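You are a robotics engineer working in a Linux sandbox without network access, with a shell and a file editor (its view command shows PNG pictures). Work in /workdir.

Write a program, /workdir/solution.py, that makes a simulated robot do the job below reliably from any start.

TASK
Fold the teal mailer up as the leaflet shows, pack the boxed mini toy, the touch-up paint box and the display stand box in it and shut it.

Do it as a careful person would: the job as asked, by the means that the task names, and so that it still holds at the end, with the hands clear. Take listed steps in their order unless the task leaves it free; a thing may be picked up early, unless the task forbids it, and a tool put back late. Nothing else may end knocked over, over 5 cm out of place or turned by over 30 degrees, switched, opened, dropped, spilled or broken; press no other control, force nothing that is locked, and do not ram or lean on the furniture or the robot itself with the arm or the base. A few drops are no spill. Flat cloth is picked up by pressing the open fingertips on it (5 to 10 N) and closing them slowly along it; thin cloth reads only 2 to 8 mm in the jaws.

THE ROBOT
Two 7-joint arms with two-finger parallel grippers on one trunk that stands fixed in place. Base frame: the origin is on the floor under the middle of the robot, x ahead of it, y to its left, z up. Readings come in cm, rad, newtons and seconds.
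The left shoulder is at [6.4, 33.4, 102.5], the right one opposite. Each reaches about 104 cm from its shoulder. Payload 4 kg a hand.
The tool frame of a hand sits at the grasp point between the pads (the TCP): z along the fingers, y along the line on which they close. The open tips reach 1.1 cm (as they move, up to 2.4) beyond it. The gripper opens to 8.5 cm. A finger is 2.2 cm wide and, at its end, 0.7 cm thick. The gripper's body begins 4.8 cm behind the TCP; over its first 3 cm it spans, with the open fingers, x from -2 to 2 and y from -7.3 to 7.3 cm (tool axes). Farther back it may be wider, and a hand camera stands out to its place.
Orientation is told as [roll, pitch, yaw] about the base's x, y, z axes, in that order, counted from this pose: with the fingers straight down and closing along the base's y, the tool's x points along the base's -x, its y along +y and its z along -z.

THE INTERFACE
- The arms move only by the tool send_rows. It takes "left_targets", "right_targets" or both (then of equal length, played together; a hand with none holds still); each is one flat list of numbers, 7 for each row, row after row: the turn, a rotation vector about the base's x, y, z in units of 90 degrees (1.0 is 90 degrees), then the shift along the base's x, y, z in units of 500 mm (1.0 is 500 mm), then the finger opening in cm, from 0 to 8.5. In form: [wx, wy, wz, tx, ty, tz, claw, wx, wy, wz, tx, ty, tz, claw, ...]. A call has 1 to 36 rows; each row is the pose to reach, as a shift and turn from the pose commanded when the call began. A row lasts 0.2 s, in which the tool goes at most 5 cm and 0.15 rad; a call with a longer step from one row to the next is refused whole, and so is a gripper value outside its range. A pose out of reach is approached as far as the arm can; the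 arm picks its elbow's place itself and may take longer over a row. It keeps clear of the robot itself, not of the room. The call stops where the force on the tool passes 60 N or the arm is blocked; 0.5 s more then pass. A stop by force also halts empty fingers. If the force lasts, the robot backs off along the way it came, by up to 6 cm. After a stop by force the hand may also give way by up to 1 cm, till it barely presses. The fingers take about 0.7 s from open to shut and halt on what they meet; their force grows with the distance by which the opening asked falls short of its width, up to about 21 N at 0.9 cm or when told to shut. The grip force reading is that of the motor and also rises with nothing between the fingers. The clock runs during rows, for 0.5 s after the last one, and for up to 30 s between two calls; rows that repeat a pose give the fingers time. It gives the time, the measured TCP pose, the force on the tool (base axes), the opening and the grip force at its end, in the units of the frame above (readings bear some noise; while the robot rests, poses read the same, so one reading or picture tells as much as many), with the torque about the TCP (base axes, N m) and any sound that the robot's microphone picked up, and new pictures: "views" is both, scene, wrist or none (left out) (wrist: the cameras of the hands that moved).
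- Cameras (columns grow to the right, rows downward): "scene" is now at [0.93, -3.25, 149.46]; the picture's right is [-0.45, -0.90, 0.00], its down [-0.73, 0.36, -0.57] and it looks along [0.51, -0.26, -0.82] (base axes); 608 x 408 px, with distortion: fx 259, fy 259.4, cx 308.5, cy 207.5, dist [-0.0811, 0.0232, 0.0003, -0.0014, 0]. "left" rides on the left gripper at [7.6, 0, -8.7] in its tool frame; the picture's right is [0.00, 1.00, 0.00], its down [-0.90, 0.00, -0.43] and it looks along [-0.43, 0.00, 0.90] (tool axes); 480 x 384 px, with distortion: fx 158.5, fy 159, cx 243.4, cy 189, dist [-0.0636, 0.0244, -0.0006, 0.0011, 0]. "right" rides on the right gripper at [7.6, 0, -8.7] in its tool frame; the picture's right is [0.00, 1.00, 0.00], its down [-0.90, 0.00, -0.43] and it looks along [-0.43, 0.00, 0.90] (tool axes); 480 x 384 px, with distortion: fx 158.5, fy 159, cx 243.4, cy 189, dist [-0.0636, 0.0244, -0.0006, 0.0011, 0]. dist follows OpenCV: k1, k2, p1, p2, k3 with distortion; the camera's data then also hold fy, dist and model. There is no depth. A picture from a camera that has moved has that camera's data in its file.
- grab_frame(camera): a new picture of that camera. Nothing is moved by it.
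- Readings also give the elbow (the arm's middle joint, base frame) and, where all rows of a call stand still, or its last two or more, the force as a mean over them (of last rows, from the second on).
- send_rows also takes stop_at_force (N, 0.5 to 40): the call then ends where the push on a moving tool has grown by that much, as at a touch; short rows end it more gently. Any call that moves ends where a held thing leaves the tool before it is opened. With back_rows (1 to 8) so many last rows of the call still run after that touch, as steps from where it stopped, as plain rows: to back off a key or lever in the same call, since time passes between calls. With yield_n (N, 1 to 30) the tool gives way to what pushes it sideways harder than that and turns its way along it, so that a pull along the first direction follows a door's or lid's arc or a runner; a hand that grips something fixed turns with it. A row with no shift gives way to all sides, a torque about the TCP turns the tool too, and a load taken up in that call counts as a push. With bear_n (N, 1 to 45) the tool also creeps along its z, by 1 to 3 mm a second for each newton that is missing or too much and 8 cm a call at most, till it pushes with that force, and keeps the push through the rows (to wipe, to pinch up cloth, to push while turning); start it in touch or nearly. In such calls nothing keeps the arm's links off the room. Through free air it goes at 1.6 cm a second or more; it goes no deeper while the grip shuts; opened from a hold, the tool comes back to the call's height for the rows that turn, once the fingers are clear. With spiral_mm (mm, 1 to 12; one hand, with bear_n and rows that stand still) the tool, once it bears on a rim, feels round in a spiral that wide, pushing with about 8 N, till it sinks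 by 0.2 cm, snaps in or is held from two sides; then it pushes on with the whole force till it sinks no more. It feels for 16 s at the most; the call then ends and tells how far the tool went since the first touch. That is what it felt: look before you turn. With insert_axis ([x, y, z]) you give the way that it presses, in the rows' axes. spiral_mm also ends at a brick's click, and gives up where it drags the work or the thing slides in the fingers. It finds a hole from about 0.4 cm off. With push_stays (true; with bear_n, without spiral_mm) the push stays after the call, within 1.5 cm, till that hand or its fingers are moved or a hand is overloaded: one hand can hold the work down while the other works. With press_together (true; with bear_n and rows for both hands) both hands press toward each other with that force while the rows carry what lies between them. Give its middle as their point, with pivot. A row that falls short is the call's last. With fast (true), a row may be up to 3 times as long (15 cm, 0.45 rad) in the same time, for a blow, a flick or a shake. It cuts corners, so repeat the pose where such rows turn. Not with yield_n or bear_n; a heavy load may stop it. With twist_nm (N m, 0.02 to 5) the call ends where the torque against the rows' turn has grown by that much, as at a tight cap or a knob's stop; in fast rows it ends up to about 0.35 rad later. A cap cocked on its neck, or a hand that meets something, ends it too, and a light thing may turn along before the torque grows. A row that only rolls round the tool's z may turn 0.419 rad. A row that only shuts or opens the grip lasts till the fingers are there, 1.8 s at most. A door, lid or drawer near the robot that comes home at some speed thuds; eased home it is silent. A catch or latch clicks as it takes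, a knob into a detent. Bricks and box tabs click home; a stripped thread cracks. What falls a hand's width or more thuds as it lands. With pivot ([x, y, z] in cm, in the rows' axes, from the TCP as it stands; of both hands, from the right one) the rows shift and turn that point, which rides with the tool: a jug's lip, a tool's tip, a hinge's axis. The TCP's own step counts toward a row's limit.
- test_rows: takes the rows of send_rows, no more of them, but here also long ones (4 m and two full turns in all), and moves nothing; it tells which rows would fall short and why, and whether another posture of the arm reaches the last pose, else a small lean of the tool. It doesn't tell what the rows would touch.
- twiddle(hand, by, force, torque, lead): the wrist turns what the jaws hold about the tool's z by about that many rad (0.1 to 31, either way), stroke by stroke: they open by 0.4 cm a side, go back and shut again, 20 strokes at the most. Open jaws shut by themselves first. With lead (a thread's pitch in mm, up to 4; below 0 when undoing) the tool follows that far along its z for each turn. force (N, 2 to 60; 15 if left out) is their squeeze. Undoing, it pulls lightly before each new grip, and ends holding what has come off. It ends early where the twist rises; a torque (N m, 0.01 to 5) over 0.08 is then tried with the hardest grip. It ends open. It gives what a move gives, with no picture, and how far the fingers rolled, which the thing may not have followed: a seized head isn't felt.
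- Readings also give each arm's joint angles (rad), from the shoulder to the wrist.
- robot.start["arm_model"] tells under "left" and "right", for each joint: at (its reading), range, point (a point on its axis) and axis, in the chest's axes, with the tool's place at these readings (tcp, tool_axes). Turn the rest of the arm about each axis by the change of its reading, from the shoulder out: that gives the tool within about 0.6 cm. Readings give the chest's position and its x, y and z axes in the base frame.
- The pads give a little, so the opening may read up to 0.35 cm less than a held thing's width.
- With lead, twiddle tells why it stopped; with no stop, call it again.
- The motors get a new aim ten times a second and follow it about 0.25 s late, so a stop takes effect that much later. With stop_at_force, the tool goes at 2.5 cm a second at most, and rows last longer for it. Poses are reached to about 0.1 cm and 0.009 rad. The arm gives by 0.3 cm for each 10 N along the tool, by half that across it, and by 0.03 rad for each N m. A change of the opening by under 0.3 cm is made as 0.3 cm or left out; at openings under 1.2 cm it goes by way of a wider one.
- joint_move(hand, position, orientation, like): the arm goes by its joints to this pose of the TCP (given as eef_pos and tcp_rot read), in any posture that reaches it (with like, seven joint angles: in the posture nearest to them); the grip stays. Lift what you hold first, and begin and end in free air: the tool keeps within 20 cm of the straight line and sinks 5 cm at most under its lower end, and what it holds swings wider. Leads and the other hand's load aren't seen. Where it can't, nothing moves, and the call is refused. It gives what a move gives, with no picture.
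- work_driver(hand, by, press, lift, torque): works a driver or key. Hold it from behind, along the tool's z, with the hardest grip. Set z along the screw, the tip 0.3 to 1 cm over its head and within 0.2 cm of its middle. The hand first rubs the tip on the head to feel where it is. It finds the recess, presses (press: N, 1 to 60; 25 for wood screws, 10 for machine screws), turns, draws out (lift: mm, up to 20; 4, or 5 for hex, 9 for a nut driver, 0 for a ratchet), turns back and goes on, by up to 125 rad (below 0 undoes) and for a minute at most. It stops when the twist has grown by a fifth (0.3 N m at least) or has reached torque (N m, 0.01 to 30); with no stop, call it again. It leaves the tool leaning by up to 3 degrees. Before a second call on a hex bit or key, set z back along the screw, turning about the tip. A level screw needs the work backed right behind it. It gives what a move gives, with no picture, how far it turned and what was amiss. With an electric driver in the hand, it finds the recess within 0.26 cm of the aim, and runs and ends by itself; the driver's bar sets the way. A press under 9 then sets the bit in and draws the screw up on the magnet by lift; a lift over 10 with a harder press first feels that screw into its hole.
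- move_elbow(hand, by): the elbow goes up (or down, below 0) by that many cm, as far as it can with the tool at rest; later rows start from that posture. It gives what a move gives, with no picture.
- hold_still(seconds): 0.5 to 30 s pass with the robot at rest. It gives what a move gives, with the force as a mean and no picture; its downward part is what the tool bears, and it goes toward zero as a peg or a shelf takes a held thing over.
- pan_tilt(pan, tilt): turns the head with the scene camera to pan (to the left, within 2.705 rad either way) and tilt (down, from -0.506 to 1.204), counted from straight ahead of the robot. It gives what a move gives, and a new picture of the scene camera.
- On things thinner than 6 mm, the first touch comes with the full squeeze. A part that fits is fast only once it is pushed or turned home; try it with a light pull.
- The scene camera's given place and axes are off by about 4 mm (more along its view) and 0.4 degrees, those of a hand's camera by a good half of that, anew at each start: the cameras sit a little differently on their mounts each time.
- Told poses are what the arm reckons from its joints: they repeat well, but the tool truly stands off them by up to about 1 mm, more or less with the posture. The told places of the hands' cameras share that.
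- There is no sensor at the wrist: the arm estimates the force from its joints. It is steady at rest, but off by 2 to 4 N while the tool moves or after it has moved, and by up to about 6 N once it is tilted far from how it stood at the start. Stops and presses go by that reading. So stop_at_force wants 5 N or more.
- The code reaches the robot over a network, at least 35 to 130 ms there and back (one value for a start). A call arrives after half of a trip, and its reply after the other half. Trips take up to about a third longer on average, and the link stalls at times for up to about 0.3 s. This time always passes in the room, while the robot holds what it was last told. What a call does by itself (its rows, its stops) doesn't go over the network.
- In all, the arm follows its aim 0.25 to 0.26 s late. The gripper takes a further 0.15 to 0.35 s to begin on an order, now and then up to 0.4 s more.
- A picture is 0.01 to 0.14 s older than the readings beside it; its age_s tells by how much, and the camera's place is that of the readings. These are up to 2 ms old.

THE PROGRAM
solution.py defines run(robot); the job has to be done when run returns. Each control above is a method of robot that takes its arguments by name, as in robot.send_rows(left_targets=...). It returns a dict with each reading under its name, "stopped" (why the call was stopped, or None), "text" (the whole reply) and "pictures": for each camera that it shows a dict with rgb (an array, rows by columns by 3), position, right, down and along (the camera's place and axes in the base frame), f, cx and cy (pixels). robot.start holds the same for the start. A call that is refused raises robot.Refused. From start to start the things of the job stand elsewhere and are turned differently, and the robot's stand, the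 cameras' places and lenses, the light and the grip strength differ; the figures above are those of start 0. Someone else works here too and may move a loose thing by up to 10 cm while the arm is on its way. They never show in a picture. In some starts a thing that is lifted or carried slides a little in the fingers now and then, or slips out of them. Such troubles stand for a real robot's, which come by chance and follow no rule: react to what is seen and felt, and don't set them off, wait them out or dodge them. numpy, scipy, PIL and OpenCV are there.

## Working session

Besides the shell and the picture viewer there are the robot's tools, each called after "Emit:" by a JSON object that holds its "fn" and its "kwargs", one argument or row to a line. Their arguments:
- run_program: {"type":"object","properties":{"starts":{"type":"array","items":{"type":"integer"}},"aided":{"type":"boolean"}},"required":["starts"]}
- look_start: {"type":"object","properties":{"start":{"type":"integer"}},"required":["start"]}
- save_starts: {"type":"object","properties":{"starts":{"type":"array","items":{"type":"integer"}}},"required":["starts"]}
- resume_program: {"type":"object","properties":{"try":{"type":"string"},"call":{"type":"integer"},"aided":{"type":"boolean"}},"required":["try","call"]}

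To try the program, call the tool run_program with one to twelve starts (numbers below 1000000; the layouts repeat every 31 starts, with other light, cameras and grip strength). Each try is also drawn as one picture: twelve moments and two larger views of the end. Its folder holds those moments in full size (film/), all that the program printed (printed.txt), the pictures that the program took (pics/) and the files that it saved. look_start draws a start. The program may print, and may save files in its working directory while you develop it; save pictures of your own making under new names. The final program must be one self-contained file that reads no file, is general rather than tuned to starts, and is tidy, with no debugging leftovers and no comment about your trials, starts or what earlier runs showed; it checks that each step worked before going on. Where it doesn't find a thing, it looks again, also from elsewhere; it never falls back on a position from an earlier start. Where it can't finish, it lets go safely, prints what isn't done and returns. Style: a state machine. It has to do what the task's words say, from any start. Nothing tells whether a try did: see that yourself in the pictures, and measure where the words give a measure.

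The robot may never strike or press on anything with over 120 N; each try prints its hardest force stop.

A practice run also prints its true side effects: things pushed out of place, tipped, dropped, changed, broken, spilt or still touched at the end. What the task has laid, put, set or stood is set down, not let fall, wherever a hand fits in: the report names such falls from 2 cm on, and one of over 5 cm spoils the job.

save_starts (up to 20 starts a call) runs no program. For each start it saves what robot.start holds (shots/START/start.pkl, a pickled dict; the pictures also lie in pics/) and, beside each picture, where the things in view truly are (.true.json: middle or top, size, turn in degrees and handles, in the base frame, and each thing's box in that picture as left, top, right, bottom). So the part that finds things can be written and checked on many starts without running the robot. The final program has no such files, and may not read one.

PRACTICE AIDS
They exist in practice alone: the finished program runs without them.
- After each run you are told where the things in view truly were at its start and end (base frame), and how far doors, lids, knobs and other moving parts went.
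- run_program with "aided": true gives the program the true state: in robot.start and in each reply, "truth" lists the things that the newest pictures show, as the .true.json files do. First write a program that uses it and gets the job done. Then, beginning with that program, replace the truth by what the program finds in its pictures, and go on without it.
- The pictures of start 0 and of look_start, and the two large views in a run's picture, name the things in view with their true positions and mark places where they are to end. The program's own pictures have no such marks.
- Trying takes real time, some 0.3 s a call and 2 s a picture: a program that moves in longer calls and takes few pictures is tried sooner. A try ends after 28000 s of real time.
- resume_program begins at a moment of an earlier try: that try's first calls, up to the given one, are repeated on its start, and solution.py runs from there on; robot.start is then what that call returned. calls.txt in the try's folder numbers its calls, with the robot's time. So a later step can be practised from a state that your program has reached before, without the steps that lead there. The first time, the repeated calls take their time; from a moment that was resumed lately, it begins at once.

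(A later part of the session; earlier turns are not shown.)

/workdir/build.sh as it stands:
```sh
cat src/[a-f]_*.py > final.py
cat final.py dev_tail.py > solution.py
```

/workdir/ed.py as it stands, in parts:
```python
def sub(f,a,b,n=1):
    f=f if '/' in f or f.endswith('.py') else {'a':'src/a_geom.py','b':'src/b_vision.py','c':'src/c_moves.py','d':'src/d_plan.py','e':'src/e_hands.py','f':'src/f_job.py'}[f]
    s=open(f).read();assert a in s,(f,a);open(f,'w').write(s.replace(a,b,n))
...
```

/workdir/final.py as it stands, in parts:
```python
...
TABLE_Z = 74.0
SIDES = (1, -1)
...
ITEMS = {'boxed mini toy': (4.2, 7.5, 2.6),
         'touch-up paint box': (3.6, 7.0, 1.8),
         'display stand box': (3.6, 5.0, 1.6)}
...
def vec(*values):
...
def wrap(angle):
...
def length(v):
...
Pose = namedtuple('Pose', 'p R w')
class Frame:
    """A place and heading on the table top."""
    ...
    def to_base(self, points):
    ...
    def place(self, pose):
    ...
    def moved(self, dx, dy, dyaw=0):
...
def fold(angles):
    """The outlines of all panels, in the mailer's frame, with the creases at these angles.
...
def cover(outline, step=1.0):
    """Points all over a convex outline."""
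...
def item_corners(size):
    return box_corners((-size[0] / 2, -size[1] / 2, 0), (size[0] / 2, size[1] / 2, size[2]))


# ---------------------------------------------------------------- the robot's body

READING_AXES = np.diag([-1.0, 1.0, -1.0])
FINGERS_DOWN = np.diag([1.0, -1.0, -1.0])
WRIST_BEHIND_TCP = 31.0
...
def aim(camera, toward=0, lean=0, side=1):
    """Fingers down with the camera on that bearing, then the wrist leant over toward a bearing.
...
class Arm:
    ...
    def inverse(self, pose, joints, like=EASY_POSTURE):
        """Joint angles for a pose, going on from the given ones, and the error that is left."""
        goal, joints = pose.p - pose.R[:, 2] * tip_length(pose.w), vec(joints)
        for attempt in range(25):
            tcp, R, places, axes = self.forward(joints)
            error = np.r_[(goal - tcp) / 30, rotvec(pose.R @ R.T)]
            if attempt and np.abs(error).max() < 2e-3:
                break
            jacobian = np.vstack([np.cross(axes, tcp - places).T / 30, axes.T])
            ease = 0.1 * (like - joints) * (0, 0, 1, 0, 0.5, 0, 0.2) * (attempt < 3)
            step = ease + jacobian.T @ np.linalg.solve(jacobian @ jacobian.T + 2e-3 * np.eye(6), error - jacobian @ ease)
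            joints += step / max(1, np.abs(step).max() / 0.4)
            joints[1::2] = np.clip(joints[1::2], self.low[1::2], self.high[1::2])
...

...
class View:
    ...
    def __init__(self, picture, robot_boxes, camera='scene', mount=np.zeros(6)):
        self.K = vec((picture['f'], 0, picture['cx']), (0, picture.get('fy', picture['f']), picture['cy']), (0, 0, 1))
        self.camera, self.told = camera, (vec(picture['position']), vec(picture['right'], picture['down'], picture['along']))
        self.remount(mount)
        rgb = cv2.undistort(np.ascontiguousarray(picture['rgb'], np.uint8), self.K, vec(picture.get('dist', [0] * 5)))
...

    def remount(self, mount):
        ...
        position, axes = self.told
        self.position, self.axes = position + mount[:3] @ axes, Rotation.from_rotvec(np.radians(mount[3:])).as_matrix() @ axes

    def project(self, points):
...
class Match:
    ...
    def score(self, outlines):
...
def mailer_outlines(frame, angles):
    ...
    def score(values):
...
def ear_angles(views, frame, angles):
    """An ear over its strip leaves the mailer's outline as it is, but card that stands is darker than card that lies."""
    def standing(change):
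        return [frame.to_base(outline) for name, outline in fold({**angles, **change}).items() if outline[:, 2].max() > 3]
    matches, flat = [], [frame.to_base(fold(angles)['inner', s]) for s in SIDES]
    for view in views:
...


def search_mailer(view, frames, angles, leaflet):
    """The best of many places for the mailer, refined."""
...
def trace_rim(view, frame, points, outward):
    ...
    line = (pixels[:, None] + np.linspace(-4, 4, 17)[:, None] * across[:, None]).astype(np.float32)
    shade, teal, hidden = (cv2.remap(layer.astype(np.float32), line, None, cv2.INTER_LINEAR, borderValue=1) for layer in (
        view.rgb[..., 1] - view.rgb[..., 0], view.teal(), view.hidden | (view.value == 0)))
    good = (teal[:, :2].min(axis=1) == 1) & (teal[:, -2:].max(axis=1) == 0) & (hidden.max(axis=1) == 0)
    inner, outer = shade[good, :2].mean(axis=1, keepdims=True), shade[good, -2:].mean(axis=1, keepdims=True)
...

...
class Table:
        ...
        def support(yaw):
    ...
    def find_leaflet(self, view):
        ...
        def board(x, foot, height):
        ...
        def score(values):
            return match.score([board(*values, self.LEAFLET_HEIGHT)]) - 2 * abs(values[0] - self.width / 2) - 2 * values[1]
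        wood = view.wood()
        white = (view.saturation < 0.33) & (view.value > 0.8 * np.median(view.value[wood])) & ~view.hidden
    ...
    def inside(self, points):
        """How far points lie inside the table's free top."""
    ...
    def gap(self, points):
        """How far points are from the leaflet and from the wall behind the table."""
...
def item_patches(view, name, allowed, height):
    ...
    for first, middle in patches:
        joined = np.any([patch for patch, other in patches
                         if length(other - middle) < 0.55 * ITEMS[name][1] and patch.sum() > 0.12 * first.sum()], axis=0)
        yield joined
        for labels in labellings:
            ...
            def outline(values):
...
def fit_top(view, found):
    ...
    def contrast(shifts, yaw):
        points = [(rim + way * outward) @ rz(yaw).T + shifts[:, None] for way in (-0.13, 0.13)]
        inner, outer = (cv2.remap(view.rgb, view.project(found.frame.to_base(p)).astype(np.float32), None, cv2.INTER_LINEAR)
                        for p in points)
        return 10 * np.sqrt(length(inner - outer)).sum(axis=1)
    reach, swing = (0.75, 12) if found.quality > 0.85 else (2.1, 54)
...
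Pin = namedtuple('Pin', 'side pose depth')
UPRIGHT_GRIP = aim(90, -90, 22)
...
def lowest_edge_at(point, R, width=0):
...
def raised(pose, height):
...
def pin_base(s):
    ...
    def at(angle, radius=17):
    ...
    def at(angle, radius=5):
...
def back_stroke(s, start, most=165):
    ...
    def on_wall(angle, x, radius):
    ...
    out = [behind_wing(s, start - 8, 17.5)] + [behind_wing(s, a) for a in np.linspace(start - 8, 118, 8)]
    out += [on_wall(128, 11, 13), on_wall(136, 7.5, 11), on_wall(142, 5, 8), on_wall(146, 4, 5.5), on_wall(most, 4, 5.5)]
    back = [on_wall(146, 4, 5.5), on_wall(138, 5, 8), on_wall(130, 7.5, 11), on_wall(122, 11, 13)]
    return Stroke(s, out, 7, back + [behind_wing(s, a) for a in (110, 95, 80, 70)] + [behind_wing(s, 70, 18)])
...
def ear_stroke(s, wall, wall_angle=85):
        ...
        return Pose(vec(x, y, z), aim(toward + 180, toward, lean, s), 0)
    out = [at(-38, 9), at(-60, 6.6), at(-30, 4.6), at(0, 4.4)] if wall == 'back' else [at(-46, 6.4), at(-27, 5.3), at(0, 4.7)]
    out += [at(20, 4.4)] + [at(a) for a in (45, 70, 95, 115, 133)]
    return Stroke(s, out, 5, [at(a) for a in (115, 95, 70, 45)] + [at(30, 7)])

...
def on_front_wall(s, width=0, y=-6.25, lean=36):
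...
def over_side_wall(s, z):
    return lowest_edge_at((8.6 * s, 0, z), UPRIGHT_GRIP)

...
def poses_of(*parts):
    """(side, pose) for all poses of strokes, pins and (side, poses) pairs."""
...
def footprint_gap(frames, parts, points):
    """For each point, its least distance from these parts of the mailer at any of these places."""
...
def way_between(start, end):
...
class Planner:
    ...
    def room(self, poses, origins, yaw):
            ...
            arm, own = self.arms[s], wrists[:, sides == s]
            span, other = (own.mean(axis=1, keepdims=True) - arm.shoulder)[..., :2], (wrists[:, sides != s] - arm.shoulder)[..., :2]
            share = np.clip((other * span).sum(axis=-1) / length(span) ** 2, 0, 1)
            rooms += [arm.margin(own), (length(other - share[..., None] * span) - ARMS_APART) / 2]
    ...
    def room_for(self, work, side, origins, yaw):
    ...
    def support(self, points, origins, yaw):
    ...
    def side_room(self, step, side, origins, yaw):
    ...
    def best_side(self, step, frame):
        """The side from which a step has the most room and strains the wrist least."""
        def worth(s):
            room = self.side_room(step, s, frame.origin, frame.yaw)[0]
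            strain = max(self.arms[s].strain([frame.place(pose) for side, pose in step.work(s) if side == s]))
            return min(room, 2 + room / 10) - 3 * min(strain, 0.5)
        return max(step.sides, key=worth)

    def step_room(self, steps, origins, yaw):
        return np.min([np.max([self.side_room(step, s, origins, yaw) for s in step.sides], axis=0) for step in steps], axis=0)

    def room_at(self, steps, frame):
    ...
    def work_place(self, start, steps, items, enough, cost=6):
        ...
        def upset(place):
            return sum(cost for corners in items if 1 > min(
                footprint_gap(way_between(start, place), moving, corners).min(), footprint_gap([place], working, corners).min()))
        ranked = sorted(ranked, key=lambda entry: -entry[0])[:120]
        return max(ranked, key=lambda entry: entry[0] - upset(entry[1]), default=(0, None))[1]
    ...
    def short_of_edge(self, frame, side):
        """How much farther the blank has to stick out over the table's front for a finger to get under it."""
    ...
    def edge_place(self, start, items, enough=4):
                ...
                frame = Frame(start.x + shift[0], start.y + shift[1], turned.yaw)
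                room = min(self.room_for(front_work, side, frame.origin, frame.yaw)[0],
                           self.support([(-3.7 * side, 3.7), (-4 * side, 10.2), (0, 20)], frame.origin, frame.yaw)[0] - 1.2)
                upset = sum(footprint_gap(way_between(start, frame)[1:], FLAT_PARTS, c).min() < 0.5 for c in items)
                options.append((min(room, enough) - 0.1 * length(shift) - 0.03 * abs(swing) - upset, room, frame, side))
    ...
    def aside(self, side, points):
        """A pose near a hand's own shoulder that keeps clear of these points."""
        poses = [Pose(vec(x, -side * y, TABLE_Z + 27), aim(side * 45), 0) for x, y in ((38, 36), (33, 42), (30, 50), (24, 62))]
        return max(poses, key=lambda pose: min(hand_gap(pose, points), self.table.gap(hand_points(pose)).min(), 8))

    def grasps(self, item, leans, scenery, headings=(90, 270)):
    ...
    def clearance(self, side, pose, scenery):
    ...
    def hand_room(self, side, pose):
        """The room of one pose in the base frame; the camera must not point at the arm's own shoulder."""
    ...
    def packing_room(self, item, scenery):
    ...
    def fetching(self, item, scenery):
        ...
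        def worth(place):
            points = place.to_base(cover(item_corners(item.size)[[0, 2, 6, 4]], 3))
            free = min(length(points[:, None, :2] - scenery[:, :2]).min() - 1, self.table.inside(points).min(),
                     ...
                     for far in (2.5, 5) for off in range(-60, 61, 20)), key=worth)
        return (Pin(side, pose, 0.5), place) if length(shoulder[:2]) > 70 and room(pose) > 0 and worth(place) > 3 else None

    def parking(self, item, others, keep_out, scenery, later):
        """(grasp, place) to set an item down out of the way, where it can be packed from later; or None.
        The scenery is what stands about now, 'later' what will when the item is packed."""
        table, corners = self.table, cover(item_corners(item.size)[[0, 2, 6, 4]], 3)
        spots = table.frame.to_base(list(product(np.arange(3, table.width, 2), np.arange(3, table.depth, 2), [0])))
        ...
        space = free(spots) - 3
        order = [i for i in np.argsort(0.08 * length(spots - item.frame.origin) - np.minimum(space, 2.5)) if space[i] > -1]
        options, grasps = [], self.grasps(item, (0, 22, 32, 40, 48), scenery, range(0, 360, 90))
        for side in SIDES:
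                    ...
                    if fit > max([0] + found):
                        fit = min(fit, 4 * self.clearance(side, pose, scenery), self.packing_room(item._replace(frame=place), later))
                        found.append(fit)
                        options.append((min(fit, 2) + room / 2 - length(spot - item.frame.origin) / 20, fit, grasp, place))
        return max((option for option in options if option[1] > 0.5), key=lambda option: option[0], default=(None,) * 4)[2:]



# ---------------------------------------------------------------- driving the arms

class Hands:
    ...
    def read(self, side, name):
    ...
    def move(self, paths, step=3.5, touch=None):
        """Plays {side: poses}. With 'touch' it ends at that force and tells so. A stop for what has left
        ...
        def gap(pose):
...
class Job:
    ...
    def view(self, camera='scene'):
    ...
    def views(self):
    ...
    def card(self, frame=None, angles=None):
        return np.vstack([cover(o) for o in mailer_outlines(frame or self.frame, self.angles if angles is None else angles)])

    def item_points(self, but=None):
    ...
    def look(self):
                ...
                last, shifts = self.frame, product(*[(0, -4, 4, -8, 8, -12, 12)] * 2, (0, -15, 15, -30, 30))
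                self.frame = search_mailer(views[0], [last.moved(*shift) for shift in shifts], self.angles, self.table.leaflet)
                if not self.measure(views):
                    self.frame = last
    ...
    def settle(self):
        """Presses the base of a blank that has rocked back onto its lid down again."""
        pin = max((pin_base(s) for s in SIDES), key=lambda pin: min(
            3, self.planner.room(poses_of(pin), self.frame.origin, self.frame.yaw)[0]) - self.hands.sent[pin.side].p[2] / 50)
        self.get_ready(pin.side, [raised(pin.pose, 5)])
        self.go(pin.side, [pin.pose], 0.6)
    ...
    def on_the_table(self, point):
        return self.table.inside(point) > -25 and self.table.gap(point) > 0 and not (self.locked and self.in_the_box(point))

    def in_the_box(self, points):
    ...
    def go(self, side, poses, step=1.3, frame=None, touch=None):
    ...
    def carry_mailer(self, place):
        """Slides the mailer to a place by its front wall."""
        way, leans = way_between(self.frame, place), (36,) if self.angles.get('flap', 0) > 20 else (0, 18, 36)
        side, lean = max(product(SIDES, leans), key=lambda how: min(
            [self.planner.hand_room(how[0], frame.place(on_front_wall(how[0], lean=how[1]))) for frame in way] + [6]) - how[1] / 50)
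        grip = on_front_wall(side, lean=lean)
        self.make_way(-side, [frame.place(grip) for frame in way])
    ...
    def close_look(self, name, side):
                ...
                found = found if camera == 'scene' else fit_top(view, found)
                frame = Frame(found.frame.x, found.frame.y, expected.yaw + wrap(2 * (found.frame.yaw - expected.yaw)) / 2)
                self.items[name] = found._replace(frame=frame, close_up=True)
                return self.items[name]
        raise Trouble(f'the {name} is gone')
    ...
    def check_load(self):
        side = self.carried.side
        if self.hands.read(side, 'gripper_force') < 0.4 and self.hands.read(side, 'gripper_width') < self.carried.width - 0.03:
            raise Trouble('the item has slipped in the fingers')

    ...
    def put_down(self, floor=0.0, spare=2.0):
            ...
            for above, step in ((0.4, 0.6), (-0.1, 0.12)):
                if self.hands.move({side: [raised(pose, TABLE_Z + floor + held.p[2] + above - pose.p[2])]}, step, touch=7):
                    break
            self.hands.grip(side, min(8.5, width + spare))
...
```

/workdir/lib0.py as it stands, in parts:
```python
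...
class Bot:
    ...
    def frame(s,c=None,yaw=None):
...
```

```bash
cd /workdir; sed -n 381,711p src/f_job.py
```

```text
            raise Trouble(f'the {name} is not where it seemed to be')
        del self.items[name]
        start = Frame(seen.frame.x, seen.frame.y, item.frame.yaw)
        self.go(pin.side, [drawn_back(pin.pose), raised(pin.pose, 0.8)], frame=start)
        self.press(pin, start)
        self.drag(pin.side, start, place)
        return True

    # ---- the states

    def survey(self):
        """Finds the blank, the table and the items, and tunes the cameras on the blank."""
        self.mounts = {}
        for pan in (None, 0, -0.7, 0.7):
            if pan is not None:
                self.hands.take_in(self.robot.pan_tilt(pan=pan, tilt=0.9))
            first = self.views()
            self.frame = find_blank(first[0])
            if self.frame:
                break
        else:
            raise Trouble('the mailer is not in sight')
        self.mounts, self.frame = tune_cameras(first, self.frame)
        self.table, before = Table(first[0], self.frame), self.frame
        self.planner = Planner(self.hands.arms, self.table)
        views = self.look()
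        self.mounts, self.frame = tune_cameras(views + first if self.frame.apart(before) < 1 else views, self.frame)
        self.table = self.planner.table = Table(views[0], self.frame)
        self.find_items(views)
        return 'clear the way'

    def outlines_of_items(self):
        return {name: item.frame.to_base(cover(item_corners(item.size)[[0, 2, 6, 4]], 3)) for name, item in self.items.items()}

    def clear_the_way(self):
        """While the blank is still flat, moves the items that would be run over or be hard to reach later."""
        if len(self.items) < len(ITEMS):
            self.find_items(self.look())
        outlines = self.outlines_of_items()
        tour = self.planner.tour(self.planner.edge_place(self.frame, outlines.values())[0], outlines.values())
        way, place = tour[:1] + [frame for leg in zip(tour, tour[1:]) for frame in way_between(*leg)], tour[-1]

        def keep_out(points):
            return np.min([footprint_gap(way_between(self.frame, tour[0]), FLAT_PARTS, points),
                           footprint_gap(way, LOW_PARTS, points) - 1,
                           footprint_gap(tour[1:] or tour, WORK_PARTS, points)], axis=0)
        for name in sorted(self.items, key=lambda n: length(self.items[n].frame.origin)):
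            later = np.vstack([self.card(place, WALLS_UP), self.item_points(name)])
            if keep_out(outlines[name]).min() < -0.3 or self.planner.packing_room(self.items[name], later) < 0.3:
                if self.tries[self.state] < self.TRIES[self.state] and self.shift_item(name, keep_out, place):
                    self.find_items(self.look())
                    return None
        return 'overhang'

    def overhang(self):
        """Drags the blank till its front sticks out over the table's edge."""
        place, side = self.planner.edge_place(self.frame, self.outlines_of_items().values(),
                                              4 if self.tries[self.state] == 1 else 1)
        if self.planner.short_of_edge(self.frame, side) < 0.3 and place.apart(self.frame, 20) < 3:
            return 'back crease'
        turning = abs(place.yaw - self.frame.yaw) > 1
        pin = max((pin_for_drag(s, 8 if turning else 4) for s in SIDES), key=lambda pin: min(
            self.planner.room(poses_of(pin), frame.origin, frame.yaw)[0] for frame in (self.frame, place)))
        self.stand_by([-pin.side])
        self.pin(pin)
        self.drag(pin.side, self.frame, place)
        self.frame = place
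        self.look()
        return None

    def front_side(self):
        return max(SIDES, key=lambda s: min(self.planner.room_for(front_work, s, self.frame.origin, self.frame.yaw)[0], 3)
                   - 4 * max(0, self.planner.short_of_edge(self.frame, s)))

    def back_crease(self):
        """Breaks the back crease, so that the lid stands off the table and a finger can get under it."""
        self.loose, s = ['back'], self.front_side()
        if self.planner.short_of_edge(self.frame, s) > 1:
            return 'overhang'
        if self.angles.get('back', 0) > 17:
            return 'front wall'
        self.pin(pin_back_wall(-s))
        self.stroke(swing_stroke(s), {})
        self.lift(s, 13)
        self.lift(-s, 8)
        self.angles.update({'back': 30, 'rocked': 1})
        self.look()
        return None

    def front_wall(self):
        self.loose, s = ['front', 'back'], self.front_side()
        angle, tries = self.angles.get('front', 0), self.tries[self.state]
        if angle > (72 if tries < 3 else 64):
            return 'work place'
        if angle < 35 and self.planner.short_of_edge(self.frame, s) > 1:
            return 'overhang'
        self.pin(pin_base(-s))
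        self.stroke(front_stroke(s, angle, min(160, 145 + 5 * tries)), {'front': 78}, 1.0)
        self.lift(-s, 9)
        self.look()
        return None

    def make_room(self, steps, enough=LEAST_ROOM):
        """Unless the mailer has enough room for these steps, slides it to where it has more; tells whether it did."""
        place = self.planner.work_place(self.frame, steps, self.outlines_of_items().values(), enough)
        if place:
            self.carry_mailer(place)
        return bool(place)

    def work_place(self):
        return None if self.tries[self.state] < 4 and self.make_room(WALL_STEPS, AMPLE_ROOM) else 'back wall'

    def back_wall(self):
        self.loose, tries = ['back', 'front'], self.tries[self.state]
        if self.angles['back'] > (92 if tries < 4 else 89 if tries < 5 else 80):
            return 'ears'
        self.make_room([BACK_STEP])
        s = self.planner.best_side(BACK_STEP, self.frame)
        self.pin(pin_side(-s))
        self.stroke(back_stroke(s, self.angles['back'], BACK_BENDS[min(tries, 4) - 1]), {'back': 90}, 1.8)
        self.lift(-s, 5)
        self.look()
        return None

    def ears(self):
        self.loose = ['back', 'front']
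        self.angles.update(ear_angles(self.seen, self.frame, self.angles))
        for s in SIDES:
            walls = [wall for wall in ('back', 'front') if self.angles[wall + ' ear', s] < 62]
            if walls:
                self.make_room([EAR_STEP[s]])
                self.pin(pin_by_ears(-s))
                for wall in walls:
                    self.stroke(ear_stroke(s, wall, self.angles[wall]), {(wall + ' ear', s): 85})
                self.lift(-s, 5)
                self.look()
                return None
        return 'side walls'

    def side_walls(self):
        """Rolls each side's strip up and over the ears, till its tabs click into the base. A strip that
        has not caught springs open, so one that stays shut counts too, once it is pressed again."""
        if len(self.locked) == 2:
            return 'pack'
        s = -self.locked[0] if self.locked else -1
        outer, top, inner = (self.angles.get((part, s), 0) for part in SHUT_SIDE)
        shut, curled = outer > 75 and top + inner > 130, top + inner > 35
        if not self.locked and not curled:
            self.square_back_wall()
        self.make_room([ROLL_STEP[s]])
        self.stand_by()
        self.hold_front_wall(-s)
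        clicks, self.loose = self.hands.clicks, [('outer', s), ('inner', s), 'back', 'front']
        try:
            if curled:
                path = [raised(on_side_wall(s, 5), z) for z in (6.5, 0)] if shut else second_rolling_path(s)
                self.get_ready(s, path)
                self.go(s, path[1:], 0.9)
            else:
                self.roll(s)
            self.lock(s)
        finally:
            if shut or self.hands.clicks > clicks:
                self.locked.append(s)
                self.loose = [('wing', 1), ('wing', -1)]
                self.angles.update({key: 90 for key in WALLS_UP if key in ('front', 'back') or key[1] == s})
        self.release_front_wall(-s)
        self.look()
        return None

    def square_back_wall(self):
        self.make_room([BACK_STEP])
        s = self.planner.best_side(BACK_STEP, self.frame)
        self.pin(pin_side(-s))
        self.stroke(nudge_stroke(s, self.angles['back']), {'back': 90})
        self.lift(-s, 5)

    def roll(self, s):
        """The hand on the front wall tips the blank, so that the other one gets under the strip and can roll it."""
        under, lifting, standing = raising_paths(s)
        angle, pivot = (9.5, 9.4) if self.locked else (7, 22.5)
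        self.get_ready(s, under + lifting + standing + rolling_path(s))
        self.go(-s, [tipped(-s, angle, pivot)], 0.5)
        self.go(s, under[1:])
        self.hands.move({-s: [self.frame.place(tipped(-s, a, pivot)) for a in (angle / 2, 0)],
                         s: [self.frame.place(pose) for pose in lifting]}, 1.0)
        self.go(s, standing, 1.5)
        self.go(s, rolling_path(s), 0.9)

    def lock(self, s):
        """Pinches a rolled wall, rocks it till its tabs have slid over their slots, and presses on its top."""
        if not 0.6 < self.hands.grip(s, 0) < 4:
            raise Trouble('the side wall is not in the fingers')
        self.angles.update({(part, s): angle for part, angle in zip(SHUT_SIDE, SPRUNG_SIDE)})
        for rock in (8, 8, 10, 12, 14, 16):
            if self.hands.read(s, 'gripper_width') > 1.15:
                self.go(s, [on_side_wall(s, 0, share * rock) for share in (1, -1, -1, 0, 0)], 0.4)
        self.go(s, [on_side_wall(s, 0, rock) for rock in (0, 16, 16, 0, 0)], 0.4)
        self.hands.grip(s, 3)
        self.go(s, [raised(on_side_wall(s, 3), 6.5), over_side_wall(s, 8)], 2)
        with suppress(Trouble):
            self.go(s, [over_side_wall(s, 6.9), over_side_wall(s, 4.9)], 0.5)
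            self.hands.wait(4)
        self.go(s, [over_side_wall(s, z) for z in (8, 10)])

    def pack(self):
        """Sets the two low boxes in and slides them to the sides, then sets the toy between them."""
        views = self.look()
        self.packed = [name for name in ITEMS if self.is_packed(name, views)]
        name = next((name for name in PACKING_SIDE if name not in self.packed), None)
        if not name:
            return 'lid place'
        self.find_items(views, [name])
        grasps = [grasp for _, grasp in self.planner.packing_grasps(self.items[name], self.scenery(name))]
        usable = [g for g in grasps if self.planner.room_for(pack_work, g.side, self.frame.origin, self.frame.yaw)[0] > 0]
        if usable:
            self.set_in(name, usable[0])
        elif not (grasps and self.make_room([Step(pack_work, (grasps[0].side,))])):
            if not self.shift_item(name, lambda points: footprint_gap([self.frame], BOX_PARTS, points), self.frame):
                raise Trouble(f'there is no way to take the {name}')
        return None

    def set_in(self, name, grasp):
        s, way, low = grasp.side, PACKING_SIDE[name], grasp.pose.p[2] + 2 * HALF_CARD
        self.pick(name, grasp)
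        self.carry(self.frame.place(in_mailer(16 * s, low + 3, y=-1)))
        self.check_unmoved()
        width = self.hands.sent[s].w
        self.go(s, [in_mailer(x, low + z, width) for x, z in ((15 * s, 7.3), (2.1 * way, 7.3), (2.1 * way, 2.5))], 2)
        self.check_load()
        self.put_down(2 * HALF_CARD, 0.7 if way else 0.4)
        self.packed.append(name)
        if way:
            self.go(s, [in_mailer(-1.5 * way, low + 3, y=0.6)] * 4)
            if not self.go(s, [in_mailer(x * way, 1.0, y=0.6) for x in (-1.5, 1.9)], 0.5, touch=10):
                self.go(s, [in_mailer(1.2 * way, 1.0, y=0.6)])
        self.lift(s, 10)

    def lid_place(self):
        return None if self.tries[self.state] < 4 and self.make_room(LID_STEPS, 1) else 'wings'

    def wings(self):
        for s in SIDES:
            if self.angles.get(('wing', s), 0) < 72:
                self.hold_front_wall(-s)
                self.stroke(wing_stroke(s, self.angles.get(('wing', s), 0)), {('wing', s): 88})
                self.release_front_wall(-s)
                self.look()
                return None
        return 'flap'

    def flap(self):
        self.loose, s = ['flap'], self.planner.best_side(Step(flap_work), self.frame)
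        lid, flap = self.angles.get('lid', 0), self.angles.get('flap', 0)
        if flap > 40:
            return 'shut'
        self.hold_front_wall(-s)
        self.get_ready(s, [flap_grip(s, lid, flap, 5, 8)] + flap_path(s, flap))
        self.go(s, [flap_grip(s, lid, flap, 5), flap_grip(s, lid, flap)], 2)
        if self.hands.grip(s, 0) < 0.15:
            raise Trouble('the flap is not in the fingers')
        self.go(s, flap_path(s, flap))
        self.hands.wait(4)
        self.go(s, [flap_grip(s, -3, 75), flap_grip(s, 0, 57)])
        self.hands.grip(s, 4)
        self.go(s, [flap_grip(s, 0, 57, 4, 9)], 2)
        self.angles.update({'lid': 0, 'flap': 54})
        self.stand_by([s])
        self.release_front_wall(-s)
        self.look()
        return None

    def shut(self):
        """Tucks the flap in and presses the lid down. A lid whose flap missed or whose wing caught is
        stood up for a new go."""
        self.loose, lid, flap = ['lid', 'flap'], self.angles['lid'], self.angles['flap']
        if self.is_shut():
            return 'press home'
        folded = flap > 40 and min(self.angles['wing', s] for s in SIDES) >= 72
        if lid < 12 and not folded:
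            return 'lid place'
        missed = (lid > 20 or not folded) and not (lid > 70 and flap > 85)
        step = Step(reopening_work if missed else tuck_work)
        if lid < 12 and self.tries[self.state] > 1 and self.make_room([step], 0):
            return None
        s = self.planner.best_side(step, self.frame)
        self.approach(-s, on_side_top(-s, 8))
        self.go(-s, [on_side_top(-s, 5.7)], 0.5)
        if missed:
            self.stroke(lid_stroke(s, lid, flap), {'lid': 3})
        else:
            self.tuck(s, lid)
        self.lift(s, 14)
        self.lift(-s, 12)
        self.look()
        return None

    def is_shut(self):
        return self.angles['lid'] > 84 and self.angles['flap'] > 78

    def press_home(self):
        """Presses the lid's front edge level with the walls, from where the mailer has ended up."""
        s = self.planner.best_side(Step(tuck_work), self.frame)
        self.approach(s, on_shut_lid(s, 8))
        self.go(s, [on_shut_lid(s, 7)])
        self.go(s, [on_shut_lid(s, 6.1)], 0.15)
        self.hands.wait(2)
        self.lift(s, 14)
        self.look()
        return 'done' if self.is_shut() else 'shut'

    def tuck(self, s, lid):
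        """Where a wing catches on a side wall, the hand goes back the way it came."""
        lowering, entering, pressing = tuck_paths(s, lid)
        if lid > 70:
            self.get_ready(s, [raised(pressing[0], 3)] + pressing)
        else:
            self.get_ready(s, lowering + entering + pressing)
            if self.go(s, lowering[1:], 1.0, touch=19) or length(self.hands.force(s)) > 16:
                height = self.hands.sent[s].p[2] - TABLE_Z
                self.go(s, [pose for pose in lowering[:0:-1] if pose.p[2] > height + 0.5] + lowering[:1])
                self.angles.update({'lid': 15, ('wing', 1): 70, ('wing', -1): 70})
                return
            self.go(s, entering, 0.4)
        self.go(s, pressing, 0.5)
        self.hands.wait(5)
        self.angles.update({'lid': 90, 'flap': 90, ('wing', 1): 89, ('wing', -1): 89})


def run(robot):
    Job(robot).run()
```

```bash
cd /workdir; cat ed.py; cat > tmp/tidy.py <<'EOF'
from ed import sub
A,B,C,D,E,F=['src/%s.py'%n for n in ('a_geom','b_vision','c_moves','d_plan','e_hands','f_job')]
def rep(f,a,b):
    s=open(f).read(); assert s.count(a)==1,(f,a,s.count(a)); open(f,'w').write(s.replace(a,b))
rep(A,"""            step = ease + jacobian.T @ np.linalg.solve(jacobian @ jacobian.T + 2e-3 * np.eye(6), error - jacobian @ ease)
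""","""            damped = jacobian @ jacobian.T + 2e-3 * np.eye(6)
            step = ease + jacobian.T @ np.linalg.solve(damped, error - jacobian @ ease)
""")
rep(B,"""        self.camera, self.told = camera, (vec(picture['position']), vec(picture['right'], picture['down'], picture['along']))
""","""        self.camera = camera
        self.told = vec(picture['position']), vec(picture['right'], picture['down'], picture['along'])
""")
rep(B,"""        self.position, self.axes = position + mount[:3] @ axes, Rotation.from_rotvec(np.radians(mount[3:])).as_matrix() @ axes
""","""        self.position = position + mount[:3] @ axes
        self.axes = Rotation.from_rotvec(np.radians(mount[3:])).as_matrix() @ axes
""")
rep(B,'''    """An ear over its strip leaves the mailer's outline as it is, but card that stands is darker than card that lies."""
    def standing(change):
        return [frame.to_base(outline) for name, outline in fold({**angles, **change}).items() if outline[:, 2].max() > 3]
''','''    """An ear over its strip leaves the mailer's outline as it is, but standing card is darker than lying card."""
    def standing(change):
        return [frame.to_base(outline) for outline in fold({**angles, **change}).values() if outline[:, 2].max() > 3]
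''')
rep(B,"""    shade, teal, hidden = (cv2.remap(layer.astype(np.float32), line, None, cv2.INTER_LINEAR, borderValue=1) for layer in (
        view.rgb[..., 1] - view.rgb[..., 0], view.teal(), view.hidden | (view.value == 0)))
""","""    layers = view.rgb[..., 1] - view.rgb[..., 0], view.teal(), view.hidden | (view.value == 0)
    shade, teal, hidden = (cv2.remap(layer.astype(np.float32), line, None, cv2.INTER_LINEAR, borderValue=1)
                           for layer in layers)
""")
rep(B,"""            return match.score([board(*values, self.LEAFLET_HEIGHT)]) - 2 * abs(values[0] - self.width / 2) - 2 * values[1]
""","""            x, foot = values
            return match.score([board(x, foot, self.LEAFLET_HEIGHT)]) - 2 * abs(x - self.width / 2) - 2 * foot
""")
rep(B,"""        joined = np.any([patch for patch, other in patches
                         if length(other - middle) < 0.55 * ITEMS[name][1] and patch.sum() > 0.12 * first.sum()], axis=0)
""","""        joined = np.any([patch for patch, other in patches if length(other - middle) < 0.55 * ITEMS[name][1]
                         and patch.sum() > 0.12 * first.sum()], axis=0)
""")
rep(B,"""        inner, outer = (cv2.remap(view.rgb, view.project(found.frame.to_base(p)).astype(np.float32), None, cv2.INTER_LINEAR)
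                        for p in points)
""","""        pixels = [view.project(found.frame.to_base(p)).astype(np.float32) for p in points]
        inner, outer = (cv2.remap(view.rgb, p, None, cv2.INTER_LINEAR) for p in pixels)
""")
rep(C,"""    out += [on_wall(128, 11, 13), on_wall(136, 7.5, 11), on_wall(142, 5, 8), on_wall(146, 4, 5.5), on_wall(most, 4, 5.5)]
""","""    out += [on_wall(*at) for at in ((128, 11, 13), (136, 7.5, 11), (142, 5, 8), (146, 4, 5.5), (most, 4, 5.5))]
""")
rep(C,"""    out = [at(-38, 9), at(-60, 6.6), at(-30, 4.6), at(0, 4.4)] if wall == 'back' else [at(-46, 6.4), at(-27, 5.3), at(0, 4.7)]
    out += [at(20, 4.4)] + [at(a) for a in (45, 70, 95, 115, 133)]
""","""    way_in = ((-38, 9), (-60, 6.6), (-30, 4.6), (0, 4.4)) if wall == 'back' else ((-46, 6.4), (-27, 5.3), (0, 4.7))
    out = [at(*place) for place in way_in] + [at(20, 4.4)] + [at(a) for a in (45, 70, 95, 115, 133)]
""")
rep(C,"lowest_edge_at((8.6 * s, 0, z), UPRIGHT_GRIP)","lowest_edge_at((8.75 * s, 0, z), UPRIGHT_GRIP)")
rep(D,"""            span, other = (own.mean(axis=1, keepdims=True) - arm.shoulder)[..., :2], (wrists[:, sides != s] - arm.shoulder)[..., :2]
""","""            span = (own.mean(axis=1, keepdims=True) - arm.shoulder)[..., :2]
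            other = (wrists[:, sides != s] - arm.shoulder)[..., :2]
""")
rep(D,"""        return np.min([np.max([self.side_room(step, s, origins, yaw) for s in step.sides], axis=0) for step in steps], axis=0)
""","""        rooms = [np.max([self.side_room(step, s, origins, yaw) for s in step.sides], axis=0) for step in steps]
        return np.min(rooms, axis=0)
""")
rep(D,"""            return sum(cost for corners in items if 1 > min(
                footprint_gap(way_between(start, place), moving, corners).min(), footprint_gap([place], working, corners).min()))
""","""            way = way_between(start, place)
            return sum(cost for corners in items if min(footprint_gap(way, moving, corners).min(),
                                                        footprint_gap([place], working, corners).min()) < 1)
""")
rep(D,"""                room = min(self.room_for(front_work, side, frame.origin, frame.yaw)[0],
                           self.support([(-3.7 * side, 3.7), (-4 * side, 10.2), (0, 20)], frame.origin, frame.yaw)[0] - 1.2)
""","""                resting = [(-3.7 * side, 3.7), (-4 * side, 10.2), (0, 20)]
                room = min(self.room_for(front_work, side, frame.origin, frame.yaw)[0],
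                           self.support(resting, frame.origin, frame.yaw)[0] - 1.2)
""")
rep(D,"""        poses = [Pose(vec(x, -side * y, TABLE_Z + 27), aim(side * 45), 0) for x, y in ((38, 36), (33, 42), (30, 50), (24, 62))]
""","""        poses = [Pose(vec(x, -side * y, TABLE_Z + 27), aim(side * 45), 0)
                 for x, y in ((38, 36), (33, 42), (30, 50), (24, 62))]
""")
rep(D,"""        return (Pin(side, pose, 0.5), place) if length(shoulder[:2]) > 70 and room(pose) > 0 and worth(place) > 3 else None
""","""        helps = length(shoulder[:2]) > 70 and room(pose) > 0 and worth(place) > 3
        return (Pin(side, pose, 0.5), place) if helps else None
""")
rep(D,"""        order = [i for i in np.argsort(0.08 * length(spots - item.frame.origin) - np.minimum(space, 2.5)) if space[i] > -1]
""","""        cost = 0.08 * length(spots - item.frame.origin) - np.minimum(space, 2.5)
        order = [i for i in np.argsort(cost) if space[i] > -1]
""")
rep(D,"""                        fit = min(fit, 4 * self.clearance(side, pose, scenery), self.packing_room(item._replace(frame=place), later))
                        found.append(fit)
                        options.append((min(fit, 2) + room / 2 - length(spot - item.frame.origin) / 20, fit, grasp, place))
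        return max((option for option in options if option[1] > 0.5), key=lambda option: option[0], default=(None,) * 4)[2:]

""","""                        fit = min(fit, 4 * self.clearance(side, pose, scenery),
                                  self.packing_room(item._replace(frame=place), later))
                        found.append(fit)
                        if fit > 0.5:
                            worth = min(fit, 2) + room / 2 - length(spot - item.frame.origin) / 20
                            options.append((worth, grasp, place))
        return max(options, key=lambda option: option[0], default=(0, None, None))[1:]
""")
rep(D,'''"""(grasp, place) to set an item down out of the way, where it can be packed from later; or None.
''','''"""(grasp, place) to set an item down out of the way, where it can be packed from later; or (None, None).
''')
rep(F,"""        return np.vstack([cover(o) for o in mailer_outlines(frame or self.frame, self.angles if angles is None else angles)])
""","""        outlines = mailer_outlines(frame or self.frame, self.angles if angles is None else angles)
        return np.vstack([cover(outline) for outline in outlines])
""")
rep(F,"""                self.frame = search_mailer(views[0], [last.moved(*shift) for shift in shifts], self.angles, self.table.leaflet)
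""","""                places = [last.moved(*shift) for shift in shifts]
                self.frame = search_mailer(views[0], places, self.angles, self.table.leaflet)
""")
rep(F,"""        pin = max((pin_base(s) for s in SIDES), key=lambda pin: min(
            3, self.planner.room(poses_of(pin), self.frame.origin, self.frame.yaw)[0]) - self.hands.sent[pin.side].p[2] / 50)
""","""        def worth(pin):
            room = self.planner.room(poses_of(pin), self.frame.origin, self.frame.yaw)[0]
            return min(3, room) - self.hands.sent[pin.side].p[2] / 50
        pin = max((pin_base(s) for s in SIDES), key=worth)
""")
rep(F,"""        return self.table.inside(point) > -25 and self.table.gap(point) > 0 and not (self.locked and self.in_the_box(point))
""","""        boxed = self.locked and self.in_the_box(point)
        return self.table.inside(point) > -25 and self.table.gap(point) > 0 and not boxed
""")
rep(F,"""        way, leans = way_between(self.frame, place), (36,) if self.angles.get('flap', 0) > 20 else (0, 18, 36)
        side, lean = max(product(SIDES, leans), key=lambda how: min(
            [self.planner.hand_room(how[0], frame.place(on_front_wall(how[0], lean=how[1]))) for frame in way] + [6]) - how[1] / 50)
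""","""        def worth(s, lean):
            rooms = [self.planner.hand_room(s, frame.place(on_front_wall(s, lean=lean))) for frame in way]
            return min(rooms + [6]) - lean / 50
        way, leans = way_between(self.frame, place), (36,) if self.angles.get('flap', 0) > 20 else (0, 18, 36)
        side, lean = max(product(SIDES, leans), key=lambda how: worth(*how))
""")
rep(F,"""                frame = Frame(found.frame.x, found.frame.y, expected.yaw + wrap(2 * (found.frame.yaw - expected.yaw)) / 2)
                self.items[name] = found._replace(frame=frame, close_up=True)
""","""                yaw = expected.yaw + wrap(2 * (found.frame.yaw - expected.yaw)) / 2
                self.items[name] = found._replace(frame=Frame(found.frame.x, found.frame.y, yaw), close_up=True)
""")
rep(F,"""        side = self.carried.side
        if self.hands.read(side, 'gripper_force') < 0.4 and self.hands.read(side, 'gripper_width') < self.carried.width - 0.03:
""","""        force, width = (self.hands.read(self.carried.side, name) for name in ('gripper_force', 'gripper_width'))
        if force < 0.4 and width < self.carried.width - 0.03:
""")
rep(F,"""                if self.hands.move({side: [raised(pose, TABLE_Z + floor + held.p[2] + above - pose.p[2])]}, step, touch=7):
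""","""                goal = raised(pose, TABLE_Z + floor + held.p[2] + above - pose.p[2])
                if self.hands.move({side: [goal]}, step, touch=7):
""")
rep(F,"""        return {name: item.frame.to_base(cover(item_corners(item.size)[[0, 2, 6, 4]], 3)) for name, item in self.items.items()}
""","""        return {name: item.frame.to_base(footprint(item.size)) for name, item in self.items.items()}
""")
rep(F,"""        return max(SIDES, key=lambda s: min(self.planner.room_for(front_work, s, self.frame.origin, self.frame.yaw)[0], 3)
                   - 4 * max(0, self.planner.short_of_edge(self.frame, s)))
""","""        def worth(s):
            room = self.planner.room_for(front_work, s, self.frame.origin, self.frame.yaw)[0]
            return min(room, 3) - 4 * max(0, self.planner.short_of_edge(self.frame, s))
        return max(SIDES, key=worth)
""")
rep(F,"""        usable = [g for g in grasps if self.planner.room_for(pack_work, g.side, self.frame.origin, self.frame.yaw)[0] > 0]
""","""        usable = [grasp for grasp in grasps
                  if self.planner.room_for(pack_work, grasp.side, self.frame.origin, self.frame.yaw)[0] > 0]
""")
rep(F,"self.go(s, [over_side_wall(s, 6.9), over_side_wall(s, 4.9)], 0.5)","self.go(s, [over_side_wall(s, 6.9), over_side_wall(s, 4.9)], 0.5, touch=36)")
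rep(A,'''size[1] / 2, size[2]))
''','''size[1] / 2, size[2]))


def footprint(size):
    """Points all over an item's bottom."""
    return cover(item_corners(size)[[0, 2, 6, 4]], 3)
''')
rep(D,"place.to_base(cover(item_corners(item.size)[[0, 2, 6, 4]], 3))","place.to_base(footprint(item.size))")
rep(D,"self.table, cover(item_corners(item.size)[[0, 2, 6, 4]], 3)","self.table, footprint(item.size)")
EOF
python3 tmp/tidy.py && sh build.sh; awk 'length>120 {print FILENAME":"FNR": "length}' src/*.py; python3 -m pyflakes final.py 2>&1 | head; python3 -m pycodestyle --max-line-length=120 final.py 2>&1 | head; cat smoke.py; cat dev_tail.py | head -80
```

```text
def sub(f,a,b,n=1):
    f=f if '/' in f or f.endswith('.py') else {'a':'src/a_geom.py','b':'src/b_vision.py','c':'src/c_moves.py','d':'src/d_plan.py','e':'src/e_hands.py','f':'src/f_job.py'}[f]
    s=open(f).read();assert a in s,(f,a);open(f,'w').write(s.replace(a,b,n))
def redo(f,head,new):
    """replace the def/class whose first line starts with head (with indentation) by new text"""
    f={'a':'src/a_geom.py','b':'src/b_vision.py','c':'src/c_moves.py','d':'src/d_plan.py','e':'src/e_hands.py','f':'src/f_job.py'}.get(f,f)
    L=open(f).read().split('\n');I=[i for i,l in enumerate(L) if l.startswith(head)];assert len(I)==1,(head,I)
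    i=I[0];ind=len(head)-len(head.lstrip());j=i+1
    while j<len(L) and (not L[j].strip() or len(L[j])-len(L[j].lstrip())>ind): j+=1
    while not L[j-1].strip(): j-=1
    if not new.strip():
        while j<len(L) and not L[j].strip(): j+=1
    L[i:j]=new.strip('\n').split('\n') if new.strip() else [];open(f,'w').write('\n'.join(L))
python3.13: No module named pyflakes
python3.13: No module named pycodestyle
# offline smoke test with the real vision code on crude rendered pictures:  python3 smoke.py N
exec(open('mock2.py').read().split("exec(compile(open('mockjob.py')")[0])
COL={'boxed mini toy':(215,110,35),'touch-up paint box':(120,60,160),'display stand box':(215,190,60)}
def grab_frame(s,camera):
    j=s.job;pic=dict(s.start['pictures'][camera]);pic['dist']=[0]*5
    if camera!='scene':
        p,R=s.cmd[camera];pic.update(position=p+R@(7.6,0,-8.7),right=R@(0,1,0),down=R@(-.902,0,-.432),along=R@(-.432,0,.902))
    v=View(pic,[]);img=np.full(pic['rgb'].shape,110,np.uint8);t=s.table
    def draw(P,c):
        P=np.vstack([np.linspace(a,b,12) for a in P for b in P]);P=P[(P-v.position)@v.axes[2]>2]
        if len(P)>2: cv2.fillConvexPoly(img,cv2.convexHull((np.clip(v.project(P),-4000,4000)*16).astype(np.int32)),c,cv2.LINE_AA,4)
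    draw(t.frame.to_base(box_corners((0,0,-2.5),(t.width,t.depth,0))),(200,148,86));draw(t.leaflet,(235,235,235))
    L=[(o,(30,140,150)) for o in mailer_outlines(*s.world())]+[(f.to_base(item_corners(ITEMS[k])),COL[k]) for k,f in s.items.items()]
    for o,c in sorted(L,key=lambda e:-length(e[0].mean(0)-v.position)): draw(o,c)
    pic['rgb']=img;return {'pictures':{camera:pic}}
Robot.grab_frame=grab_frame
real=ear_angles
class SJob(Job):
    def look(s):
        s.robot.now=s.frame if s.state!='survey' else s.robot.now[0],{**s.robot.now[1],**{k:v for k,v in s.angles.items()},'rocked':0};return Job.look(s)
    def pick(s,name,grasp):
        s.picking=name;Job.pick(s,name,grasp);s.picking=None;s.held=name;del s.robot.items[name]
    def put_down(s,*a,**k):
        if s.carried:
            g=s.carried;side=g.side;p=s.hands.sent[side];s.robot.items[s.held]=Frame(*p.p[:2],unaim(p.R)[0]-unaim(g.pose.R)[0])
        return Job.put_down(s,*a,**k)
    def drag(s,side,a,b):
        shift=b.origin-a.origin
        if s.state!='overhang':
            k=min(s.robot.items,key=lambda k:length(s.robot.items[k].origin-s.hands.sent[side].p));f=s.robot.items[k];s.robot.items[k]=Frame(*(f.origin+shift)[:2],f.yaw)
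        Job.drag(s,side,a,b)
    def ears(s):
        global ear_angles
        real(s.seen,s.frame,s.angles);ear_angles=lambda v,f,a:{e:a.get(e,0) for e in product(('front ear','back ear'),SIDES)};return Job.ears(s)
    def lock(s,side):
        s.hands.clicks+=2;Job.lock(s,side)
def main(n):
    r=Robot(n);j=r.job=SJob(r);j.hands=MHands(r);j.note=[];m=r.T['teal mailer'];r.now=Frame(*m['centre'][:2],m['yaw']),{}
    r.world=lambda:r.now;r.items={k:Frame(*r.T[k]['centre'][:2],r.T[k]['yaw']) for k in ITEMS}
    r.table=Table(View(r.start['pictures']['scene'],j.hands.solids()),r.now[0]);t0=time.time()
    j.run();print(n,f'calls {r.n} cpu {time.time()-t0:.0f}s',dict(j.tries))
for n in sys.argv[1:]: main(int(n))


# ================================================================ DEVELOPMENT ONLY
import base64, pickle, time, traceback
RESUME = None
STOP_AT = None
#HOOK
LOG = open('log.txt', 'w')
def log(*a):
    print(*a, file=LOG, flush=True)
def f1(v, n=1):
    return '[' + ' '.join(f'{x:.{n}f}' for x in np.ravel(v)) + ']'
TRUE = {'front': 'front wall', 'back': 'back wall', 'lid': 'lid', 'flap': 'lid flap'}
for _s in SIDES:
    for _a, _b in (('front ear', 'front ear'), ('back ear', 'back ear'), ('outer', 'outer wall'), ('top', 'wall top'), ('inner', 'inner wall'), ('wing', 'lid wing')):
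        TRUE[_a, _s] = HAND[_s] + ' ' + _b
def short(k):
    return k if isinstance(k, str) else ''.join(w[0] for w in k[0].split()) + 'RL'[k[1] < 0]
JOINTS = []
class Spy:
    def __init__(s, robot, n):
        s._r, s.start, s.Refused, s.n, s.truth, s.job, s.t = robot, robot.start, robot.Refused, n, {}, None, 0
        s.see(robot.start)
    def see(s, r):
        s.t = r.get('time_s', s.t)
        for t in r.get('truth') or []:
            s.truth[t['name']] = dict(t, n=s.n)
    def __getattr__(s, name):
        f = getattr(s._r, name)
        def call(**k):
            who = '>'.join(x.name for x in traceback.extract_stack()[:-1] if x.name not in ('run', '<module>', 'wrapped', 'go', 'move') and x.filename == traceback.extract_stack()[-1].filename)
            try:
                r = f(**k)
            except s.Refused as e:
                log('   REFUSED', who, e); raise
            if name == 'test_rows':
                s.n += 1
                if 'fall short' in r['text']: log('?? ', s.n, who, r['text'][:170])
                return r
            s.n += 1; s.see(r)
            if name != 'grab_frame':
                o = f'  {s.n} {who}'
                for h in HAND.values():
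                    if h + '_targets' in k or name != 'send_rows':
                        R = tool_axes(r[h + '_tcp_rot']); w = r[h + '_gripper_width']; p = vec(r[h + '_eef_pos']) + R[:, 2] * tip_length(w)
                        fr = s.job.frame if s.job and s.job.frame else Frame(0, 0, 0)
                        o += f" {h[0]}{len(k.get(h + '_targets', [])) // 7} p{f1(fr.from_base(p))} F{f1(vec(r[h + '_contact_force']) @ fr.R, 0)} w{w:.2f}" + (f" g{r[h + '_gripper_force']}" if w > 3 and r[h + '_gripper_force'] > .25 else "")
                        q = vec(r[h + '_joint angles'])
                        JOINTS.append((s.n, h, q))
                        if s.job and s.job.table and s.job.table.gap(vec(r[h + '_elbow'])) < 12: o += ' ELBOW%.0f' % s.job.table.gap(vec(r[h + '_elbow']))
                        if (np.abs(q) > (2.9, 2.1, 2.9, 2.45, 2.9, 1.95, 2.9)).any(): o += ' Q' + f1(q)
                log(o, *([r['stopped']] if r['stopped'] else []), *[l for l in r['text'].splitlines() if l.startswith('heard')])
            return r
        return call
def report(job, spy):
    if not job.frame: return ''
    o = f'M({job.frame.x:.1f} {job.frame.y:.1f} {job.frame.yaw:.0f})'
    m = spy.truth.get('teal mailer')
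    if m and m['n'] > spy.n - 6:
        o += f" err{f1((vec(job.frame.x, job.frame.y, 0) - (*m['centre'][:2], 0)) @ job.frame.R[:, :2])} {wrap(job.frame.yaw - m['yaw']):.1f}" + (f" tilt{m['tilt']}" if m['tilt'] else '')
    for k, name in TRUE.items():
        t = spy.truth.get('teal mailer ' + name) or (spy.truth.get('teal mailer tuck flap') if k == 'flap' else None)
        est = job.angles.get(k, 0); tr = t['now'] if t and t['n'] > spy.n - 6 else None
        if k in job.loose or (tr is not None and abs(tr - est) > 9):
            o += f' {short(k)}={est:.0f}' + (f'/{tr:.0f}' if tr is not None else '')
    for k, it in job.items.items():
        t = spy.truth.get(k)
        if t and t['n'] > spy.n - 6 and job.state in ('survey', 'clear the way', 'pack'):
            o += f" {k.split()[-2]}{f1(it.frame.origin[:2] - t['centre'][:2])}{wrap(2 * (it.frame.yaw - t['yaw'])) / 2:.0f}"
    for k in job.packed:
        t = spy.truth.get(k)
        if t and m and job.state in ('pack', 'lid place'):
            o += f" {k.split()[-2]}@{f1(Frame(*m['centre'][:2], m['yaw']).from_base(t['centre']))}{wrap(2 * (t['yaw'] - m['yaw'])) / 2:.0f}"
    return o
def freeze(x):
    if isinstance(x, Frame): return ('#F', x.x, x.y, x.yaw)
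    if isinstance(x, Table): return ('#T', freeze(x.__dict__))
    if isinstance(x, Pose): return ('#P', [freeze(v) for v in x])
    if isinstance(x, Found): return ('#I', [freeze(v) for v in x])
    if isinstance(x, Counter): return ('#C', dict(x))
```

```bash
cd /workdir; (OMP_NUM_THREADS=1 timeout 560 python3 smoke.py 18 > tmp/sm18.txt 2>&1 & OMP_NUM_THREADS=1 timeout 560 python3 smoke.py 3 > tmp/sm3.txt 2>&1 & OMP_NUM_THREADS=1 timeout 560 python3 smoke.py 9 > tmp/sm9.txt 2>&1; wait); tail -n 8 tmp/sm18.txt tmp/sm3.txt tmp/sm9.txt
```

```text
==> tmp/sm18.txt <==
The mailer is folded, packed and shut.
18 calls 314 cpu 182s {'survey': 1, 'clear the way': 2, 'overhang': 2, 'back crease': 2, 'front wall': 2, 'work place': 2, 'back wall': 4, 'ears': 3, 'side walls': 3, 'pack': 4, 'lid place': 3, 'wings': 6, 'flap': 3, 'shut': 5, 'press home': 1}

==> tmp/sm3.txt <==
The mailer is folded, packed and shut.
3 calls 341 cpu 184s {'survey': 1, 'clear the way': 3, 'overhang': 2, 'back crease': 2, 'front wall': 2, 'work place': 2, 'back wall': 4, 'ears': 3, 'side walls': 3, 'pack': 4, 'lid place': 2, 'wings': 6, 'flap': 3, 'shut': 5, 'press home': 1}

==> tmp/sm9.txt <==
The mailer is folded, packed and shut.
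9 calls 328 cpu 182s {'survey': 1, 'clear the way': 2, 'overhang': 2, 'back crease': 2, 'front wall': 2, 'work place': 2, 'back wall': 4, 'ears': 3, 'side walls': 3, 'pack': 4, 'lid place': 2, 'wings': 6, 'flap': 3, 'shut': 5, 'press home': 1}
```

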